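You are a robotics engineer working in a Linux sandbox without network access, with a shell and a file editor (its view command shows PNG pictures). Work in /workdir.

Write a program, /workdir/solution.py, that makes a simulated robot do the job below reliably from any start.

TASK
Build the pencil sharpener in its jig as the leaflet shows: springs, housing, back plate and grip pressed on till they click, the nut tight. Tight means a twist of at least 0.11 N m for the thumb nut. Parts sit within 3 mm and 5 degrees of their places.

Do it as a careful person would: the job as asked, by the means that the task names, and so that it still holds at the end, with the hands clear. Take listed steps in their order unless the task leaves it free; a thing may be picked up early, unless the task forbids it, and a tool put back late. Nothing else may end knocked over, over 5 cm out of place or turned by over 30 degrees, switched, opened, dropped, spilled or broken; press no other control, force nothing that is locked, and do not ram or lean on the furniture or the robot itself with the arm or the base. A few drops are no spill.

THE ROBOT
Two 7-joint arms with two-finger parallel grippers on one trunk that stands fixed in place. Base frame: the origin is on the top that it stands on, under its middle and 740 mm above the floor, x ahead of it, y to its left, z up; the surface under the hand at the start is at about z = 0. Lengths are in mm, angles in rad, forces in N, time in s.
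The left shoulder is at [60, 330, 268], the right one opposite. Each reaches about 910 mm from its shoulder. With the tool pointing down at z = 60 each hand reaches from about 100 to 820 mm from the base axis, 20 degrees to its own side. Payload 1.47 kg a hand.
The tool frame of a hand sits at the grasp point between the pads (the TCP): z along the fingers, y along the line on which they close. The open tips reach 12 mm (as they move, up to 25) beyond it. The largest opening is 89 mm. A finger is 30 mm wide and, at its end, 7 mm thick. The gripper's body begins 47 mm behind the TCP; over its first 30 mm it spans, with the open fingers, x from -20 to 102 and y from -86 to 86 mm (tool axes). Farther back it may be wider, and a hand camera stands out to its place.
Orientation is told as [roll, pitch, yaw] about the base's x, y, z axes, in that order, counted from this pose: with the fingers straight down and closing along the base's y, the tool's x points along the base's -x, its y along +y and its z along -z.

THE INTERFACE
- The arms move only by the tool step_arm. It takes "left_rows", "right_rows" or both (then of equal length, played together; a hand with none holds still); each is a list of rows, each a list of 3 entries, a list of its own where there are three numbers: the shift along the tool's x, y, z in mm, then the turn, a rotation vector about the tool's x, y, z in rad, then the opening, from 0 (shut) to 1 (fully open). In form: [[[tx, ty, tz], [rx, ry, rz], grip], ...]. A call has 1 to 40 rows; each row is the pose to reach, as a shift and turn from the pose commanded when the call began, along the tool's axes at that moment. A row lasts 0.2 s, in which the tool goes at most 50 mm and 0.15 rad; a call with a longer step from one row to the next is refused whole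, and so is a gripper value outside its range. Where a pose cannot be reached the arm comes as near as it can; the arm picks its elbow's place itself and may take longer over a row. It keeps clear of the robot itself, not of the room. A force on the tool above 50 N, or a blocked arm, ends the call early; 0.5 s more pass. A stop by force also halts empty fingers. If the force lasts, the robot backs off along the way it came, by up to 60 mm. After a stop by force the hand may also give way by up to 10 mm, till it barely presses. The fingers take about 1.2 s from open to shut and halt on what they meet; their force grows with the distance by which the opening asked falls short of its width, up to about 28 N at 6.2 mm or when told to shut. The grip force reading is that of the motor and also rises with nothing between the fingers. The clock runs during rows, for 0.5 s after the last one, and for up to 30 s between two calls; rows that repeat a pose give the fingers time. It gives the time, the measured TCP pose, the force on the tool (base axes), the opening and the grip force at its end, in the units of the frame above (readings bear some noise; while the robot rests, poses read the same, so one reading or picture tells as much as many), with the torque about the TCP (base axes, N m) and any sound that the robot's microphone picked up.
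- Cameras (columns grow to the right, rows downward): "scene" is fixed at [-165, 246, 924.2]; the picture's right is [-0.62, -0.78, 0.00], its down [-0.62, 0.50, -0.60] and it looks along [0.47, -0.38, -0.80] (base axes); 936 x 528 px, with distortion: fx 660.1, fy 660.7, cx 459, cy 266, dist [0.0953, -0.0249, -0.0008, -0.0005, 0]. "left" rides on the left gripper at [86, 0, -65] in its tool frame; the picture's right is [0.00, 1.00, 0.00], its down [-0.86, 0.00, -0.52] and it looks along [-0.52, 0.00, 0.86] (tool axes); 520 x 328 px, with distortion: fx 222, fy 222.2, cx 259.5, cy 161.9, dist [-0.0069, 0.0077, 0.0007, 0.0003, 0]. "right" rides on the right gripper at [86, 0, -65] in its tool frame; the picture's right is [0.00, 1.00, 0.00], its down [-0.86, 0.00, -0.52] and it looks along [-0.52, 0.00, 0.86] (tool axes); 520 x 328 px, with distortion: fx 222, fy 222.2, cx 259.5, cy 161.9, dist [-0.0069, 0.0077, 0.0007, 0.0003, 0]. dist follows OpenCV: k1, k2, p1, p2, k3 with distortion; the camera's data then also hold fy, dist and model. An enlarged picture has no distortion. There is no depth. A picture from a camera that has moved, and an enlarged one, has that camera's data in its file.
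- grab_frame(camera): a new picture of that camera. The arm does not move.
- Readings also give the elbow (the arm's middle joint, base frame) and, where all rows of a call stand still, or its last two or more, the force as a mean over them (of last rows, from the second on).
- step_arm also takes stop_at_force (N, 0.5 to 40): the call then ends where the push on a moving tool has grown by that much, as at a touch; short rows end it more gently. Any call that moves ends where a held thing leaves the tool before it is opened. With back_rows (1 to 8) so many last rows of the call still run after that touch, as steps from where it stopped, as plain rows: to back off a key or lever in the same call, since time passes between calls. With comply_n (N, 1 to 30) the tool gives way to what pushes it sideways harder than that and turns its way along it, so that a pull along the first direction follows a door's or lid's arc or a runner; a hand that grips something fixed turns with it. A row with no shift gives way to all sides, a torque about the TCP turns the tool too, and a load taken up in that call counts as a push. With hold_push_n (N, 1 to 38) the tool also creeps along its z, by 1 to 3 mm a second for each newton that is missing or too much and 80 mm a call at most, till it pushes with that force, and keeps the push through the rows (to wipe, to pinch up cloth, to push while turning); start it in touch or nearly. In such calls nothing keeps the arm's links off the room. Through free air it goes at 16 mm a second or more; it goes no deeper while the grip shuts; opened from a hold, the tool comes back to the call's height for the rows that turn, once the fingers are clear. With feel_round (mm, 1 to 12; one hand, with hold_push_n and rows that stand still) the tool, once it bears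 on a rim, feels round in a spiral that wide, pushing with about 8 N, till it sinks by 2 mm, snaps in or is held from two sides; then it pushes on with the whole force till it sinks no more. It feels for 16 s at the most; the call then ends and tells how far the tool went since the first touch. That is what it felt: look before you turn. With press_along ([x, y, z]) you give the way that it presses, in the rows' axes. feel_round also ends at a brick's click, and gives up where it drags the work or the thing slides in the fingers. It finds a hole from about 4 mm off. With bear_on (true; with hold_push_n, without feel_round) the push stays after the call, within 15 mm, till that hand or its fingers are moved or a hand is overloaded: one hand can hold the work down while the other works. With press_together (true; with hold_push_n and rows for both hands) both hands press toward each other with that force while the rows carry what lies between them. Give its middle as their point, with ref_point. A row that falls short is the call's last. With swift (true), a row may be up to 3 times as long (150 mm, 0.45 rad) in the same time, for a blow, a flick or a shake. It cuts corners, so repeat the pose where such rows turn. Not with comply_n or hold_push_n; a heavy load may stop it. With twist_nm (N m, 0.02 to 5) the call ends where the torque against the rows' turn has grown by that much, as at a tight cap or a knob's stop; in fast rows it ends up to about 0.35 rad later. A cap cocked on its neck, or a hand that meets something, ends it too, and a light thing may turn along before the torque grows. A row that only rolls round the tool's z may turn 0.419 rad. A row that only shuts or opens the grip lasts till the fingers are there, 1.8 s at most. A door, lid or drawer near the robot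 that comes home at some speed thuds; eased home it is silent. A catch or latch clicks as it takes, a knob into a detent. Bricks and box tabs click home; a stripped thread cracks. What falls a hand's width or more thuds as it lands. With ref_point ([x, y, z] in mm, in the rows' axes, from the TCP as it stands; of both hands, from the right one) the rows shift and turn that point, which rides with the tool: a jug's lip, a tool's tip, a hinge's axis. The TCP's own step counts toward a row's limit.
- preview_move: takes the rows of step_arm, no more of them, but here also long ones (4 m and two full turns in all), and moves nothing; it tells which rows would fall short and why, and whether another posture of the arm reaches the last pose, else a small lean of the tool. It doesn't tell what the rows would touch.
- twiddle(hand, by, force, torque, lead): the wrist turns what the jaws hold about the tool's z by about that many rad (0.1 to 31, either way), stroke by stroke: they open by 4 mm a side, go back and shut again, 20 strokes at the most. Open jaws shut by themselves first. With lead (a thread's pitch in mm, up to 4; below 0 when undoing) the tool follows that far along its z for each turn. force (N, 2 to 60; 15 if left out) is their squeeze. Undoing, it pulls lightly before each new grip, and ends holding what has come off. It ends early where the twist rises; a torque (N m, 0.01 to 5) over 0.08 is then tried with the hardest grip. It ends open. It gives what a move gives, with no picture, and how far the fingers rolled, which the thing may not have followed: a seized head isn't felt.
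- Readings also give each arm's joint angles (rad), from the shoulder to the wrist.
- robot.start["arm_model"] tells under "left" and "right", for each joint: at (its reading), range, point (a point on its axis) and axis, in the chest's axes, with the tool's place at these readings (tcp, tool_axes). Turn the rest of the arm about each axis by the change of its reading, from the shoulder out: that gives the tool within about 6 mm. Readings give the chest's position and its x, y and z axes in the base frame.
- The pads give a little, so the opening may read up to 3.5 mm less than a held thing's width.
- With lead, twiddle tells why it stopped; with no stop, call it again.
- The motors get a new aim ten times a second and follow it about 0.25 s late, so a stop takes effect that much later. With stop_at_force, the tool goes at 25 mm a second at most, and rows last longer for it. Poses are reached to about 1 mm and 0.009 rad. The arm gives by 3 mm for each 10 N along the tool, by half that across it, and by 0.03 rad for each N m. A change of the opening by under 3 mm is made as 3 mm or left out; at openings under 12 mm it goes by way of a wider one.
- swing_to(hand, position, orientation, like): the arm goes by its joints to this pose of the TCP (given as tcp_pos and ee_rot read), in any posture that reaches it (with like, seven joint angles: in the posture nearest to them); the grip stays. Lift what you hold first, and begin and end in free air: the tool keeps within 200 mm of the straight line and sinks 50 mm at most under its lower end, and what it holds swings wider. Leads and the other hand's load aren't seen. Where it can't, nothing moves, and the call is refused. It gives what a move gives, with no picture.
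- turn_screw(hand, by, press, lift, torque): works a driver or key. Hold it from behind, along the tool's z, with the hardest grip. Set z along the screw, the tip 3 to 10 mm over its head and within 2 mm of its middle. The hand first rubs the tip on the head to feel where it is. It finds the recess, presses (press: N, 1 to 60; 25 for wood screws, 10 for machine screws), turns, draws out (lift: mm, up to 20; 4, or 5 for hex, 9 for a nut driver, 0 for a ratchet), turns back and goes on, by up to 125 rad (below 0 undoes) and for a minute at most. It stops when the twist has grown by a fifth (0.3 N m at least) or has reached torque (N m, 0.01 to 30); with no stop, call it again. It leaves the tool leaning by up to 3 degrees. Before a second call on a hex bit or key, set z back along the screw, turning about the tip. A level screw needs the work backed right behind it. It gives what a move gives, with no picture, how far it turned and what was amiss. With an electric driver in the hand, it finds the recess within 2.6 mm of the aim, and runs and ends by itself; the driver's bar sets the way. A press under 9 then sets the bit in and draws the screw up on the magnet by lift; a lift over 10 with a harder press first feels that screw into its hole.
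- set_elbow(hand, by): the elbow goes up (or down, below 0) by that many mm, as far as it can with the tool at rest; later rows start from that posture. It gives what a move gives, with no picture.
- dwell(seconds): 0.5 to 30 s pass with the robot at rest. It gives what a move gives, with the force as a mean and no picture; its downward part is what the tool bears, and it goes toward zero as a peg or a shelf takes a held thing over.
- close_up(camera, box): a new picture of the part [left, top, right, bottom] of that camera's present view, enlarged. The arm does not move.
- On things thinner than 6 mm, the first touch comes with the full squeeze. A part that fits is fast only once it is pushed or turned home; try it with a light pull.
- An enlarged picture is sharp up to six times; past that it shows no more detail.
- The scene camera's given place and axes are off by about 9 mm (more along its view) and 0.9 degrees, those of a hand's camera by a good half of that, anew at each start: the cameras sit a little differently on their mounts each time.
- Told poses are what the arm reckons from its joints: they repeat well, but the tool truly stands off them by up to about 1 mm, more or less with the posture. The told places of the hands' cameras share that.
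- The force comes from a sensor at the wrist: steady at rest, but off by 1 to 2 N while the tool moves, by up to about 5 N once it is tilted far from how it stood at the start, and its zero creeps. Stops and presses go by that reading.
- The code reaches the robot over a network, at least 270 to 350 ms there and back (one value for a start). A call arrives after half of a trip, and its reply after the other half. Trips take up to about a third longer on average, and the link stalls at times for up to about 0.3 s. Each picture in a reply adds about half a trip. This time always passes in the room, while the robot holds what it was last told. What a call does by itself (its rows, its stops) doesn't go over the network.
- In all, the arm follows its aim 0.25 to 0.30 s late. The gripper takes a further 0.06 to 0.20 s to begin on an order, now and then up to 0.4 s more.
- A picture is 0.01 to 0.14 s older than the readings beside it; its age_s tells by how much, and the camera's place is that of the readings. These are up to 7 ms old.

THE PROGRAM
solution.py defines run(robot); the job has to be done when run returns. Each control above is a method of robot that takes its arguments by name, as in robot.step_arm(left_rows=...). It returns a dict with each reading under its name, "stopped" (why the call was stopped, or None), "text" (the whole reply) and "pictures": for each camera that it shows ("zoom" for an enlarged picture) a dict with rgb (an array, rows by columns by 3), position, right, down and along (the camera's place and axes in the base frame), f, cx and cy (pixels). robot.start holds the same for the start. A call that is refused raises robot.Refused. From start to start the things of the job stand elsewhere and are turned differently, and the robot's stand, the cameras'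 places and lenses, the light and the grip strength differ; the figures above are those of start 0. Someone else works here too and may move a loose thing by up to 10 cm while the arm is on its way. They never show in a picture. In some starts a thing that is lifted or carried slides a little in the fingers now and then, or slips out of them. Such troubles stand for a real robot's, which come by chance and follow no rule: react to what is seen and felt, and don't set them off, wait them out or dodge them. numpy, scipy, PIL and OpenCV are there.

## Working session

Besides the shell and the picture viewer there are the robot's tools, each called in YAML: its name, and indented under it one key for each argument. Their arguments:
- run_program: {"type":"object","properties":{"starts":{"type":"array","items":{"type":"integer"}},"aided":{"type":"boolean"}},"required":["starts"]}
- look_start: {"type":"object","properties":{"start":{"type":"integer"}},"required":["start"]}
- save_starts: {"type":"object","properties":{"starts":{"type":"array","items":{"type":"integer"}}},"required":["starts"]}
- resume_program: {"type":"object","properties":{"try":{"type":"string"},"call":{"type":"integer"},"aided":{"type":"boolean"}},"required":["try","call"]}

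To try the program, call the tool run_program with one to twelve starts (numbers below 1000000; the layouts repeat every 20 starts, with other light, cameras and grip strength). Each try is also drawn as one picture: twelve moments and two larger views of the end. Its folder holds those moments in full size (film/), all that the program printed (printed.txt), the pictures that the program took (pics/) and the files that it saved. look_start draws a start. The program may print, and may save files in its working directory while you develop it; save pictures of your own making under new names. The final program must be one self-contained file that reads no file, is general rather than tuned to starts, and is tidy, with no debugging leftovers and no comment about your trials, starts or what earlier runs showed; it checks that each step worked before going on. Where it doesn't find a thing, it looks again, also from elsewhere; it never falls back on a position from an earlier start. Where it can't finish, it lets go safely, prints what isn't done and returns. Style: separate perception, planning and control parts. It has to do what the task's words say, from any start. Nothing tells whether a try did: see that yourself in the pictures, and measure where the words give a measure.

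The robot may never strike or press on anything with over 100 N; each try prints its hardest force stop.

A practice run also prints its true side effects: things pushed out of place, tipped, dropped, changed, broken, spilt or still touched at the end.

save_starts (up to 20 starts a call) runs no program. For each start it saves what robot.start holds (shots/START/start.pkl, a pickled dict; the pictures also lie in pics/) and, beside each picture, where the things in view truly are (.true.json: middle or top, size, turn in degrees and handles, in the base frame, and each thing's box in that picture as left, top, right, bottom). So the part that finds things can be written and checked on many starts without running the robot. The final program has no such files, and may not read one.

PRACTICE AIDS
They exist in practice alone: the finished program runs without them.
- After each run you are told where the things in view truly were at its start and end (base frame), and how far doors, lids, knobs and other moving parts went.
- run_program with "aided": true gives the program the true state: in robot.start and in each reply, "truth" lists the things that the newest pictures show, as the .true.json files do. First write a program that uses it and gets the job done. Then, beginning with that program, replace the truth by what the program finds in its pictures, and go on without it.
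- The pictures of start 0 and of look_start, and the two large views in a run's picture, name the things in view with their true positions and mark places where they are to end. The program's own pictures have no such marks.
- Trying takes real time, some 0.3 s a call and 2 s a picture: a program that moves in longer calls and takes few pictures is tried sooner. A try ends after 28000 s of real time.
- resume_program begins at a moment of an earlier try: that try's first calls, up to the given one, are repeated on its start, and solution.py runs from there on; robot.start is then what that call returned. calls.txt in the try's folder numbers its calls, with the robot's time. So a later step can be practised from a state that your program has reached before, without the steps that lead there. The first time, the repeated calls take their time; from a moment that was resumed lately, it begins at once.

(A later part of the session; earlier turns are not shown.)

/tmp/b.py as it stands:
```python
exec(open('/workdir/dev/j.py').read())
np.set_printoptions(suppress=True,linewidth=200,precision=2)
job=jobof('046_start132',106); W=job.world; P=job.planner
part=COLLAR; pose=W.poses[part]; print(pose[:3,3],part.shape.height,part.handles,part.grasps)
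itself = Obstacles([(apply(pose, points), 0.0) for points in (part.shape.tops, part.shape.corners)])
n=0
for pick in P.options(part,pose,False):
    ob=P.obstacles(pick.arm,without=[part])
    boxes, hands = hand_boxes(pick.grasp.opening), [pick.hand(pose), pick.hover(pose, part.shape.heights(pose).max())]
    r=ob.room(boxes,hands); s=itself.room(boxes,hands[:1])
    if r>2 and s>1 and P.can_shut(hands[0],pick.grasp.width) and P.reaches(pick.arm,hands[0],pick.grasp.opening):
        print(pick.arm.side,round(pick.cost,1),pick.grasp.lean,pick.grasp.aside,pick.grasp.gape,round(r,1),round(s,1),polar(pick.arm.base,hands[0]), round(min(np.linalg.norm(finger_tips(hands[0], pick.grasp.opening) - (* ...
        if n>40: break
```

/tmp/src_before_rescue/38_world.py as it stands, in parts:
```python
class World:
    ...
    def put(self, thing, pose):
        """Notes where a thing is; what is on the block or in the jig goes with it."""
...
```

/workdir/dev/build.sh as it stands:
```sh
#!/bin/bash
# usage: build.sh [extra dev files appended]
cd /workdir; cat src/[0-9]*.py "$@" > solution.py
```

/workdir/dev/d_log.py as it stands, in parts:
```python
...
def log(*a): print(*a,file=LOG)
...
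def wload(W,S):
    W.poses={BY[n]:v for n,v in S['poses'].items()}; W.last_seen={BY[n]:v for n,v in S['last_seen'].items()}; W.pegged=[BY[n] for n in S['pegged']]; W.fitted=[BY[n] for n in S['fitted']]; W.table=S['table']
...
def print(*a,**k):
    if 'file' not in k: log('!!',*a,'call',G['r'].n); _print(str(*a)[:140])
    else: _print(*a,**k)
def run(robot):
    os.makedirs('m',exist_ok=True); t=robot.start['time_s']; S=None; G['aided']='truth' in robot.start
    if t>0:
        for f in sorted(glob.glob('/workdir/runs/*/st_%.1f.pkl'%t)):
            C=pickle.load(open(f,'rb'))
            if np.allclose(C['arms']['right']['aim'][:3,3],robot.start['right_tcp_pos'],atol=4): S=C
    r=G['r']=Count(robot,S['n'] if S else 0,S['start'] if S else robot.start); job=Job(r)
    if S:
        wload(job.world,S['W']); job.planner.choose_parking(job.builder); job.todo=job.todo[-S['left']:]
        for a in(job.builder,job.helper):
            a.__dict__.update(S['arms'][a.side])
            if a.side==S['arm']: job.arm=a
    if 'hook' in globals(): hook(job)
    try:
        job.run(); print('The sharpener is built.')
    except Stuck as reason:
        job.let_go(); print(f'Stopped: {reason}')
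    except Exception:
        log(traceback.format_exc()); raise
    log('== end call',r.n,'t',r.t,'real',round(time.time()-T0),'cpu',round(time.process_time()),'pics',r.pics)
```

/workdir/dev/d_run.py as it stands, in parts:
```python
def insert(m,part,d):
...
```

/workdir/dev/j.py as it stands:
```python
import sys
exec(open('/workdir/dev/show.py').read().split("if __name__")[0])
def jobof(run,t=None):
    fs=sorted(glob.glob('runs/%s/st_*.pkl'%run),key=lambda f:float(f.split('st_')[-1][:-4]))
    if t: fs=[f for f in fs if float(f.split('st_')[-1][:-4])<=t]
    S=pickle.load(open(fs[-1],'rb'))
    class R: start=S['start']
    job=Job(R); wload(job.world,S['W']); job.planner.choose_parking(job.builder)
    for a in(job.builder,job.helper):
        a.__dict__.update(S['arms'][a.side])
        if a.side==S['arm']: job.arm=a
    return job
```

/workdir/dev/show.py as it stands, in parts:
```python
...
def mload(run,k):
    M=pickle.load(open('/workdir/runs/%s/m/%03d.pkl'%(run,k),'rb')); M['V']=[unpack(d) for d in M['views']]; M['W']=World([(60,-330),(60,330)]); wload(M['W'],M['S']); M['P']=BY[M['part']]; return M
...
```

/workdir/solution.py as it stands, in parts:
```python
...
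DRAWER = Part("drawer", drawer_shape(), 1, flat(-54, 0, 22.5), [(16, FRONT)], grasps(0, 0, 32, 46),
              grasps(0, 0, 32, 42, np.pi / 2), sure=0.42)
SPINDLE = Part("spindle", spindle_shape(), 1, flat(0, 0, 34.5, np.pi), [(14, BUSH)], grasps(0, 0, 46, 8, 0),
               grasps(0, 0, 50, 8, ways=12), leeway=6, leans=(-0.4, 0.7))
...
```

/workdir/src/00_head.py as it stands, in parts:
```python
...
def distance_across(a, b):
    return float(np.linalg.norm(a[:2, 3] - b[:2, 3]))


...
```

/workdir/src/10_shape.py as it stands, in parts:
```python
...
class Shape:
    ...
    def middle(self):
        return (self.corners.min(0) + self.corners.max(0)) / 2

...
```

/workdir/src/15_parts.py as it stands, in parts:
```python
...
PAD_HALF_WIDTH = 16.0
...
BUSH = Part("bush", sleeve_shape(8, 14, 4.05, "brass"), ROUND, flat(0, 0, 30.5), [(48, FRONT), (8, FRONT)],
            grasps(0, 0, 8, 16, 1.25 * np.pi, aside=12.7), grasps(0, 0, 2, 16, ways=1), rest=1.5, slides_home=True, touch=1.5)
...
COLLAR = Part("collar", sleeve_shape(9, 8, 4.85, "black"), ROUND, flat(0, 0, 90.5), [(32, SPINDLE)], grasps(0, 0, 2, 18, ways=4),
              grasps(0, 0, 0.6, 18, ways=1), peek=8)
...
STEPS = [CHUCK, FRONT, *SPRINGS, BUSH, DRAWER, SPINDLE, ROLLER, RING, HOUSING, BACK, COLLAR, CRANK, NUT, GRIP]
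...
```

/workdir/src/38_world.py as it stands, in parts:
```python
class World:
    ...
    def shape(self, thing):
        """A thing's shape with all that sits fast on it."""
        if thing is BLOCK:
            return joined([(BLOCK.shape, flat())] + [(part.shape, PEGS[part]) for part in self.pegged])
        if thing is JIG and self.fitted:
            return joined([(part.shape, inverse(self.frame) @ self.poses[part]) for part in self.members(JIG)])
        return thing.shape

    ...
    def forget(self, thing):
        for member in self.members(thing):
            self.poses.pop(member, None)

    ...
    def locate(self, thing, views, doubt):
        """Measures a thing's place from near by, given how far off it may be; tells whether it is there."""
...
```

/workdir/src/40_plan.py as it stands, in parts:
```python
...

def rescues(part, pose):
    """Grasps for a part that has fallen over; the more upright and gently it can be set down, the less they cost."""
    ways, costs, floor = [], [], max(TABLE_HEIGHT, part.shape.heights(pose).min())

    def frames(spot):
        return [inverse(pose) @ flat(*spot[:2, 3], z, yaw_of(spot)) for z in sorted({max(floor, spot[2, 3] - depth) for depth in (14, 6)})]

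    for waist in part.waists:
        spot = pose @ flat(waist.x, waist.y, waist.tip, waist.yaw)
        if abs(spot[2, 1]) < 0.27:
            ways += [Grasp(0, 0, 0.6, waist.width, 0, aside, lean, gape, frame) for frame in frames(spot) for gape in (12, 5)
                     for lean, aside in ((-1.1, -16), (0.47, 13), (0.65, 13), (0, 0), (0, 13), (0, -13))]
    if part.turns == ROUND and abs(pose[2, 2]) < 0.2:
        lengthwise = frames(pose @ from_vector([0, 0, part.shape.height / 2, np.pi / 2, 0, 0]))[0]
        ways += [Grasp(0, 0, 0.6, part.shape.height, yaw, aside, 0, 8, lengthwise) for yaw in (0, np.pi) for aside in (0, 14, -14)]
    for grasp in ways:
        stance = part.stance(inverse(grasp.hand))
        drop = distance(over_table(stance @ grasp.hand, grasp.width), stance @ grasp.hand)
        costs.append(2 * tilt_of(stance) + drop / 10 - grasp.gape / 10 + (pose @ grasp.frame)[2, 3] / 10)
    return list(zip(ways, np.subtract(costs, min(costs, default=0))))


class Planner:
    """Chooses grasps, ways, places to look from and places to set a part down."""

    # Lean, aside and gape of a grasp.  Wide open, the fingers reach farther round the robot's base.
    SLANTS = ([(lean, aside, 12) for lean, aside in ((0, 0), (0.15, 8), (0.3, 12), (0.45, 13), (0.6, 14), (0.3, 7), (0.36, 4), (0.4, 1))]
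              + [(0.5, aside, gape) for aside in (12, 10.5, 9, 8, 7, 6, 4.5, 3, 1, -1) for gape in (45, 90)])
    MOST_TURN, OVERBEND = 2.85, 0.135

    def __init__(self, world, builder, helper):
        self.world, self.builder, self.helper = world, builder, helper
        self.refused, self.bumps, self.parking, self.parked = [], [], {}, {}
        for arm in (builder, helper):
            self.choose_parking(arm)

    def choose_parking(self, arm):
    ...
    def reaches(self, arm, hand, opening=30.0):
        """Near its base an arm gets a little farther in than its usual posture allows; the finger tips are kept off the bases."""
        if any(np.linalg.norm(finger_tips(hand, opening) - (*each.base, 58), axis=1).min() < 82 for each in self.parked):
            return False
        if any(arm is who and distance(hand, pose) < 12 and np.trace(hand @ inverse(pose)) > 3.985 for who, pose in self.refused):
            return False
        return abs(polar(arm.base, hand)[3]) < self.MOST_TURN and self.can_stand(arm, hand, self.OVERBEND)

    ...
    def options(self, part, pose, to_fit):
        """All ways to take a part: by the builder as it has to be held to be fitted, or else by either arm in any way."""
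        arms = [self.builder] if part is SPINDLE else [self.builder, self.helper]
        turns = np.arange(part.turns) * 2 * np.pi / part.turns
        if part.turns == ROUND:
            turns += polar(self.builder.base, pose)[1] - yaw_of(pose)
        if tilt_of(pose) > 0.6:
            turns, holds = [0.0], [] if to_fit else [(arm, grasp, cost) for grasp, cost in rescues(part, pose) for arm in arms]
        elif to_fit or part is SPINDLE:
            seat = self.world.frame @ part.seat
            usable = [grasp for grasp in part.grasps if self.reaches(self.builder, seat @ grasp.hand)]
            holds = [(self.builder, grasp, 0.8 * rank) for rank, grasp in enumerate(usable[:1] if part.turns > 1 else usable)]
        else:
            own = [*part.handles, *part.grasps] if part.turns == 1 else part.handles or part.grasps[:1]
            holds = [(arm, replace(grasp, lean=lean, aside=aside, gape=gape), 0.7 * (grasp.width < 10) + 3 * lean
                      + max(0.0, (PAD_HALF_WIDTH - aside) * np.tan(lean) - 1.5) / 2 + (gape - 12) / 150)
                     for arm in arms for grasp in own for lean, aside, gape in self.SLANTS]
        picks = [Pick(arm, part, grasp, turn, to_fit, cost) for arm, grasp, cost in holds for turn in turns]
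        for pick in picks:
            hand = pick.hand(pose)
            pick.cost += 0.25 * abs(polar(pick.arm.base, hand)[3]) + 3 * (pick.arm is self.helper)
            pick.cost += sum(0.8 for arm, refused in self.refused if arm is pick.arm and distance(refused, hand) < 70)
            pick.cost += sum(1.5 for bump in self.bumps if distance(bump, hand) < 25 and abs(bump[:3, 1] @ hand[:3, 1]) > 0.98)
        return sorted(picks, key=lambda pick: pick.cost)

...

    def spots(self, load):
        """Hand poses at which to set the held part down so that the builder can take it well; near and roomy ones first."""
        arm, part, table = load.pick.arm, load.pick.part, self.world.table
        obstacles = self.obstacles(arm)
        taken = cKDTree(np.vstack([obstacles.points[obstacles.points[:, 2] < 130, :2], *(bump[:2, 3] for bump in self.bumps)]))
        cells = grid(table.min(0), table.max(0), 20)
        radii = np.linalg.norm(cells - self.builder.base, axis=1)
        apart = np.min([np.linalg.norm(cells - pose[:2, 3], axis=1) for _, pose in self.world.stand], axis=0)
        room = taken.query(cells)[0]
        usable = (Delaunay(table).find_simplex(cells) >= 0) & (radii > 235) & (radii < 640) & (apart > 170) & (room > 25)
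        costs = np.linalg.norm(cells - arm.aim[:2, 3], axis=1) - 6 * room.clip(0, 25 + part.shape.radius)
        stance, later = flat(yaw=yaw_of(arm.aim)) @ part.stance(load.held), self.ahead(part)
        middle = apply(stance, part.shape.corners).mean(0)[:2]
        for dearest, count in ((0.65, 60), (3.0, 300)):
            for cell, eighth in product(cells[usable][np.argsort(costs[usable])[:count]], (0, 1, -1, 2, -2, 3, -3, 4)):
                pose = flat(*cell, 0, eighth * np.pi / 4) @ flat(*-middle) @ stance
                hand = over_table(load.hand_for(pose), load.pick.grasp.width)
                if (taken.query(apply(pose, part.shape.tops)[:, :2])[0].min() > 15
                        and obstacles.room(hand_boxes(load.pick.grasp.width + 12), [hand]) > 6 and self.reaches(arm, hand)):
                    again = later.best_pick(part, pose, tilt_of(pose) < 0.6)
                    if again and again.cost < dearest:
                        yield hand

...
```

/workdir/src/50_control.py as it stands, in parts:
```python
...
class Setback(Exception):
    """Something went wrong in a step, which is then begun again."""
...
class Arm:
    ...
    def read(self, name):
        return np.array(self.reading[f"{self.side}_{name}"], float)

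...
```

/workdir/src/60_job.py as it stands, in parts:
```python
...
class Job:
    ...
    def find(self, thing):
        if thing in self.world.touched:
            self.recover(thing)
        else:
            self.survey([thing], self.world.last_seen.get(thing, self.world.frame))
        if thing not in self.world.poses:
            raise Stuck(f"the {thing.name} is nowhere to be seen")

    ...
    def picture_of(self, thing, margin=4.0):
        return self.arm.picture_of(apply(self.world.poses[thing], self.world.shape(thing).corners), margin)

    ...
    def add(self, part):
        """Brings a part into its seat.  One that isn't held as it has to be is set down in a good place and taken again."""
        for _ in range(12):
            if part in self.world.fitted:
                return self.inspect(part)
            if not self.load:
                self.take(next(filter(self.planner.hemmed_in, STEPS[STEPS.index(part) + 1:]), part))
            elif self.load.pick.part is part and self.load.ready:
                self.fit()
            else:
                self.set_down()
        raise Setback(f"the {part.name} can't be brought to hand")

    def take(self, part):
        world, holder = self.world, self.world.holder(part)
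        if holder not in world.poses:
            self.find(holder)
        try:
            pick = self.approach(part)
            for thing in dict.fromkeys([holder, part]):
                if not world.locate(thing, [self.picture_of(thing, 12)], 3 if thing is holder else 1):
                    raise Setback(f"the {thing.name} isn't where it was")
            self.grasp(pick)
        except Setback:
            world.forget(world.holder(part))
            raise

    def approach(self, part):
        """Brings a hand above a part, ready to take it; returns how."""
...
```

```bash
cd /workdir && python - <<'E'
import sys; sys.path.insert(0,'dev'); from rep import rep
rep('40_plan.py',
'''def rescues(part, pose):''','''def awkwardness(part, grasp):
    """The cost of a grasp on a standing part.  The more the pads' edge slants, the higher up it crosses the part's middle."""
    missed = (PAD_HALF_WIDTH - grasp.aside) * np.tan(grasp.lean)
    return (0.7 * (grasp.width < 10) + 3 * grasp.lean + (grasp.gape - 12) / 150
            + max(0.0, missed - 1.5) / 2 + 2 * max(0.0, grasp.tip + missed + 2.5 - part.shape.height))


def rescues(part, pose):''',
'''            holds = [(arm, replace(grasp, lean=lean, aside=aside, gape=gape), 0.7 * (grasp.width < 10) + 3 * lean
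                      + max(0.0, (PAD_HALF_WIDTH - aside) * np.tan(lean) - 1.5) / 2 + (gape - 12) / 150)
                     for arm in arms for grasp in own for lean, aside, gape in self.SLANTS]
''','''            grasps = [replace(grasp, lean=lean, aside=aside, gape=gape) for grasp in own for lean, aside, gape in self.SLANTS]
            holds = [(arm, grasp, awkwardness(part, grasp)) for arm in arms for grasp in grasps]
''',
'''              + [(0.5, aside, gape) for aside in (12, 10.5, 9, 8, 7, 6, 4.5, 3, 1, -1) for gape in (45, 90)])''',
'''              + [(0.5, aside, gape) for aside in (12, 10.5, 9, 8, 7, 6, 4.5, 3, 1, -1) for gape in (45, 90)]
              + [(0.3, 2, 90), (0.25, -2, 90)])''',
'> 3.985 for who','> 3.995 for who',
'''    def spots(self, load):''','''    def first_to_take(self, part):
        """The part itself, or one to be moved first: one that will be hemmed in, or one that leaves no room for the fingers."""
        world, later = self.world, STEPS[STEPS.index(part) + 1:]
        first = next(filter(self.hemmed_in, later), None)
        if first or self.pick(part):
            return first or part
        for other in later:
            if other in world.poses and distance_across(world.poses[other], world.poses[part]) < other.shape.radius + 100:
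                without = copy(self)
                without.world = copy(world)
                without.world.poses = {thing: pose for thing, pose in world.poses.items() if thing is not other}
                if world.holder(other) is other and without.pick(part) and self.pick(other):
                    return other
        return part

    def spots(self, load):''')
rep('60_job.py',
'''                self.take(next(filter(self.planner.hemmed_in, STEPS[STEPS.index(part) + 1:]), part))
''','''                if part not in self.world.poses:
                    self.find(self.world.holder(part))
                self.take(self.planner.first_to_take(part))
''',
'''        world, holder = self.world, self.world.holder(part)
        if holder not in world.poses:
            self.find(holder)
        try:
            pick = self.approach(part)
            for thing in dict.fromkeys([holder, part]):
                if not world.locate(thing, [self.picture_of(thing, 12)], 3 if thing is holder else 1):
                    raise Setback(f"the {thing.name} isn't where it was")
            self.grasp(pick)
''','''        """Takes a part.  An awkward grasp is chosen anew once the part has been measured from near by."""
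        world, holder = self.world, self.world.holder(part)
        try:
            for _ in range(2):
                pick = self.approach(part)
                for thing in dict.fromkeys([holder, part]):
                    if not world.locate(thing, [self.picture_of(thing, 12)], 3 if thing is holder else 1):
                        raise Setback(f"the {thing.name} isn't where it was")
                if pick.cost < 3 or self.planner.pick(part).grasp.numbers == pick.grasp.numbers:
                    break
            self.grasp(pick)
''')
E
grep -n -A28 "^class Grasp" src/*.py | cut -c1-200; grep -n -A50 "^class Part" src/*.py | cut -c1-200
```

```text
src/15_parts.py:231:class Grasp:
src/15_parts.py-232-    """Where the fingers take a part: a spot on it, the height of the tips, its width there and the hand's heading.
src/15_parts.py-233-
src/15_parts.py-234-    aside puts the spot that far towards the camera's edge of the pads.  The hand leans about the lower corners of its tips.
src/15_parts.py-235-    gape is how much wider than the part the fingers are opened.  All this is told in the part's frame, or in one set in it.
src/15_parts.py-236-    """
src/15_parts.py-237-    x: float
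src/15_parts.py-238-    y: float
src/15_parts.py-239-    tip: float
src/15_parts.py-240-    width: float
src/15_parts.py-241-    yaw: float
src/15_parts.py-242-    aside: float = 0.0
src/15_parts.py-243-    lean: float = 0.0
src/15_parts.py-244-    gape: float = 12.0
src/15_parts.py-245-    frame: np.ndarray = field(default_factory=flat)
src/15_parts.py-246-
src/15_parts.py-247-    @property
src/15_parts.py-248-    def hand(self):
src/15_parts.py-249-        """The hand's pose in the part's frame."""
src/15_parts.py-250-        edge = np.copysign(PAD_HALF_WIDTH, self.lean)
src/15_parts.py-251-        corner = flat(self.x, self.y, self.tip, self.yaw) @ flat(self.aside - edge) @ leaning(self.lean)
src/15_parts.py-252-        return self.frame @ corner @ flat(edge, 0, finger_reach(self.width))
src/15_parts.py-253-
src/15_parts.py-254-    @property
src/15_parts.py-255-    def opening(self):
src/15_parts.py-256-        return min(self.width + self.gape, FULL_OPENING)
src/15_parts.py-257-
src/15_parts.py-258-
src/15_parts.py-259-def grasps(x, y, tip, width, yaw=np.pi, ways=2, aside=0.0):
src/15_parts.py:264:class Part:
src/15_parts.py-265-    """A thing on the table, and for the sharpener's parts how it is taken and fitted.
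src/15_parts.py-266-
src/15_parts.py-267-    turns: in how many ways it looks the same when turned.  seat: its place in the jig's frame.
src/15_parts.py-268-    halts: the heights above the seat at which it is lined up, each with the part that it has to meet.
src/15_parts.py-269-    grasps: how it is held to be fitted, best first.  handles: how else it may be held to be moved.
src/15_parts.py-270-    rest: the height above the seat at which it comes to a stop, or is let go if the fingers have no room lower down.
src/15_parts.py-271-    leeway: how much higher it may stop and still count as in.
src/15_parts.py-272-    peek: how far the hand stands back along its x at a halt, so that the part doesn't hide what it has to meet.
src/15_parts.py-273-    touch: the force at which its last descent is stopped.
src/15_parts.py-274-    sure: the score from which on a search counts as having found it.  sure_fallen: the same for a close look after a fall.
src/15_parts.py-275-    leans: between which angles the hand may lean as it puts the part down.
src/15_parts.py-276-    """
src/15_parts.py-277-    name: str
src/15_parts.py-278-    shape: Shape
src/15_parts.py-279-    turns: int = 1
src/15_parts.py-280-    seat: np.ndarray = None
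src/15_parts.py-281-    halts: list = ()
src/15_parts.py-282-    grasps: list = ()
src/15_parts.py-283-    handles: list = ()
src/15_parts.py-284-    rest: float = 0.0
src/15_parts.py-285-    leeway: float = 1.4
src/15_parts.py-286-    slides_home: bool = False
src/15_parts.py-287-    clicks: bool = False
src/15_parts.py-288-    peek: float = 0.0
src/15_parts.py-289-    touch: float = 5.0
src/15_parts.py-290-    sure: float = 0.55
src/15_parts.py-291-    sure_fallen: float = 0.6
src/15_parts.py-292-    leans: tuple = (-1.2, 0.7)
src/15_parts.py-293-
src/15_parts.py-294-    @property
src/15_parts.py-295-    def waists(self):
src/15_parts.py-296-        """Where it is taken when it has fallen over; a round part near the top of its widest stretch."""
src/15_parts.py-297-        if self.turns == ROUND:
src/15_parts.py-298-            top = max(self.shape.prisms, key=lambda prism: (prism.corner_max[0], prism.high)).high
src/15_parts.py-299-            return grasps(0, 0, top - 5, self.grasps[0].width, ways=12)
src/15_parts.py-300-        return [replace(grasp, tip=grasp.tip + 10) for grasp in (*self.handles, *self.grasps)]
src/15_parts.py-301-
src/15_parts.py-302-    def stance(self, held):
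src/15_parts.py-303-        """How it is set down by a hand that holds it so and has no heading: as near to upright as the hand can lean."""
src/15_parts.py-304-        x, y, z = held[:3, :3] @ self.shape.rests[:, 2, :3].T
src/15_parts.py-305-        leans = np.arctan2(x, z)
src/15_parts.py-306-        too_far = (np.abs(y) > 0.35) | (leans != leans.clip(*self.leans))
src/15_parts.py-307-        costs = 10 * too_far - self.shape.rests[:, 2, 2] + (np.abs(y) + np.abs(leans)) / 10
src/15_parts.py-308-        return self.shape.on_table(leaning(leans[costs.argmin()]) @ held)
src/15_parts.py-309-
src/15_parts.py-310-
src/15_parts.py-311-CRANK_SAG = 0.16
src/15_parts.py-312-TRUNK, ARM_BASE = trunk_shape(), arm_base_shape()
src/15_parts.py-313-JIG = Part("jig", jig_shape(), seat=flat(), sure=0.22)
src/15_parts.py-314-BLOCK = Part("pegged block", block_shape())
```

```bash
cd /workdir && python - <<'E'
import sys; sys.path.insert(0,'dev'); from rep import rep
rep('60_job.py','if pick.cost < 3 or self.planner.pick(part).grasp.numbers == pick.grasp.numbers:','if awkwardness(part, pick.grasp) < 2:')
E
python /tmp/b.py 2>&1 | cut -c1-200 | tail -n +12 | head -12
cat > /tmp/d.py <<'E'
exec(open('/workdir/dev/j.py').read())
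import time
job=jobof('046_start132'); W=job.world; P=job.planner
M=mload('046_start132',59); wload(W,M['S']); W.put(BUSH,M['pose']); W.forget(COLLAR); t=time.time()
print(P.first_to_take(BUSH).name,time.time()-t)
E
python /tmp/d.py 2>&1 | cut -c1-200 | tail; cat dev/off.py | head -30; (timeout 500 python dev/fake.py 12 7 2>&1 | cut -c1-200 | tail -40)
```

```text
       [ 0.,  0.,  1.,  0.],
       [ 0.,  0.,  0.,  1.]])), Grasp(x=0, y=0, tip=2, width=18, yaw=7.853981633974483, aside=0.0, lean=0.0, gape=12.0, frame=array([[ 1., -0.,  0.,  0.],
       [ 0.,  1.,  0.,  0.],
       [ 0.,  0.,  1.,  0.],
       [ 0.,  0.,  0.,  1.]]))]
left 6.2 0.25 -2 90 9.2 10.0 [618.34  -1.44  29.14   1.72   0.25] 84.6
left 6.3 0.25 -2 90 10.0 10.0 [616.16  -1.44  29.14   1.99   0.25] 95.2
left 6.4 0.25 -2 90 9.0 10.0 [614.23  -1.44  29.14   2.25   0.25] 84.6
right 7.0 0.4 1 12 10.0 6.0 [95.67  0.55 30.22  0.    0.4 ] 85.3
right 9.4 0.5 3 45 10.0 10.0 [96.61  0.55 30.58  0.    0.5 ] 87.8
right 9.7 0.5 3 90 10.0 10.0 [96.61  0.55 30.58  0.    0.5 ] 93.8
right 9.8 0.5 3 90 10.0 10.0 [96.28  0.58 30.58  0.23  0.5 ] 82.9
drawer 0.47783374786376953
import glob,sys
for f in sorted(glob.glob('/workdir/src/[0-9]*.py')): exec(open(f).read())
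exec(open('/workdir/dev/d_common.py').read())
sys.path.insert(0,'/workdir/dev'); from mont import mont
12 calls 480 t 1052 cpu 19 | cal6 | collar:FETCH r r93 t0.0 l0.36/4 w18 c2.6 | chuck:FETCH r r224 t-0.6 l0/0 w5 c0.9 | bush:FETCH r r132 t0.0 l0.3/12 w16 c0.9 | ring gear:FETCH r r110 t0.0 l0.3/12 w42
7 calls 444 t 972 cpu 31 | cal6 | chuck:FETCH r r373 t-0.5 l0/0 w5 c0.8 | front plate:FETCH r r551 t-0.1 l0/0 w8 c0.7 | ring gear:FETCH r r103 t0.1 l0.3/12 w42 c0.9 | thumb nut:FETCH r r85 t0.0 l0.5/3
```

```bash
cd /workdir && cat > dev/cfg.py <<'E'

SEED=2; MODES={SPINDLE:'BBBC-',DRAWER:'----AB'}; RMODES='-'; FMODES='-'; CAP=3300
E
python - <<'E'
import sys; sys.path.insert(0,'dev'); from rep import rep
rep('dev/d_log.py',"            s.n+=1\n","            s.n+=1\n            if time.time()-T0>globals().get('CAP',1e9): raise TimeoutError('cap')\n",
"    except Exception:\n","    except TimeoutError: log('!! capped')\n    except Exception:\n")
E
dev/build.sh dev/d_log.py dev/cfg.py dev/e4.py; python -c "import ast;ast.parse(open('solution.py').read())"; rm -rf old/src_047; cp -r src old/src_047
```

```text
(no output)
```

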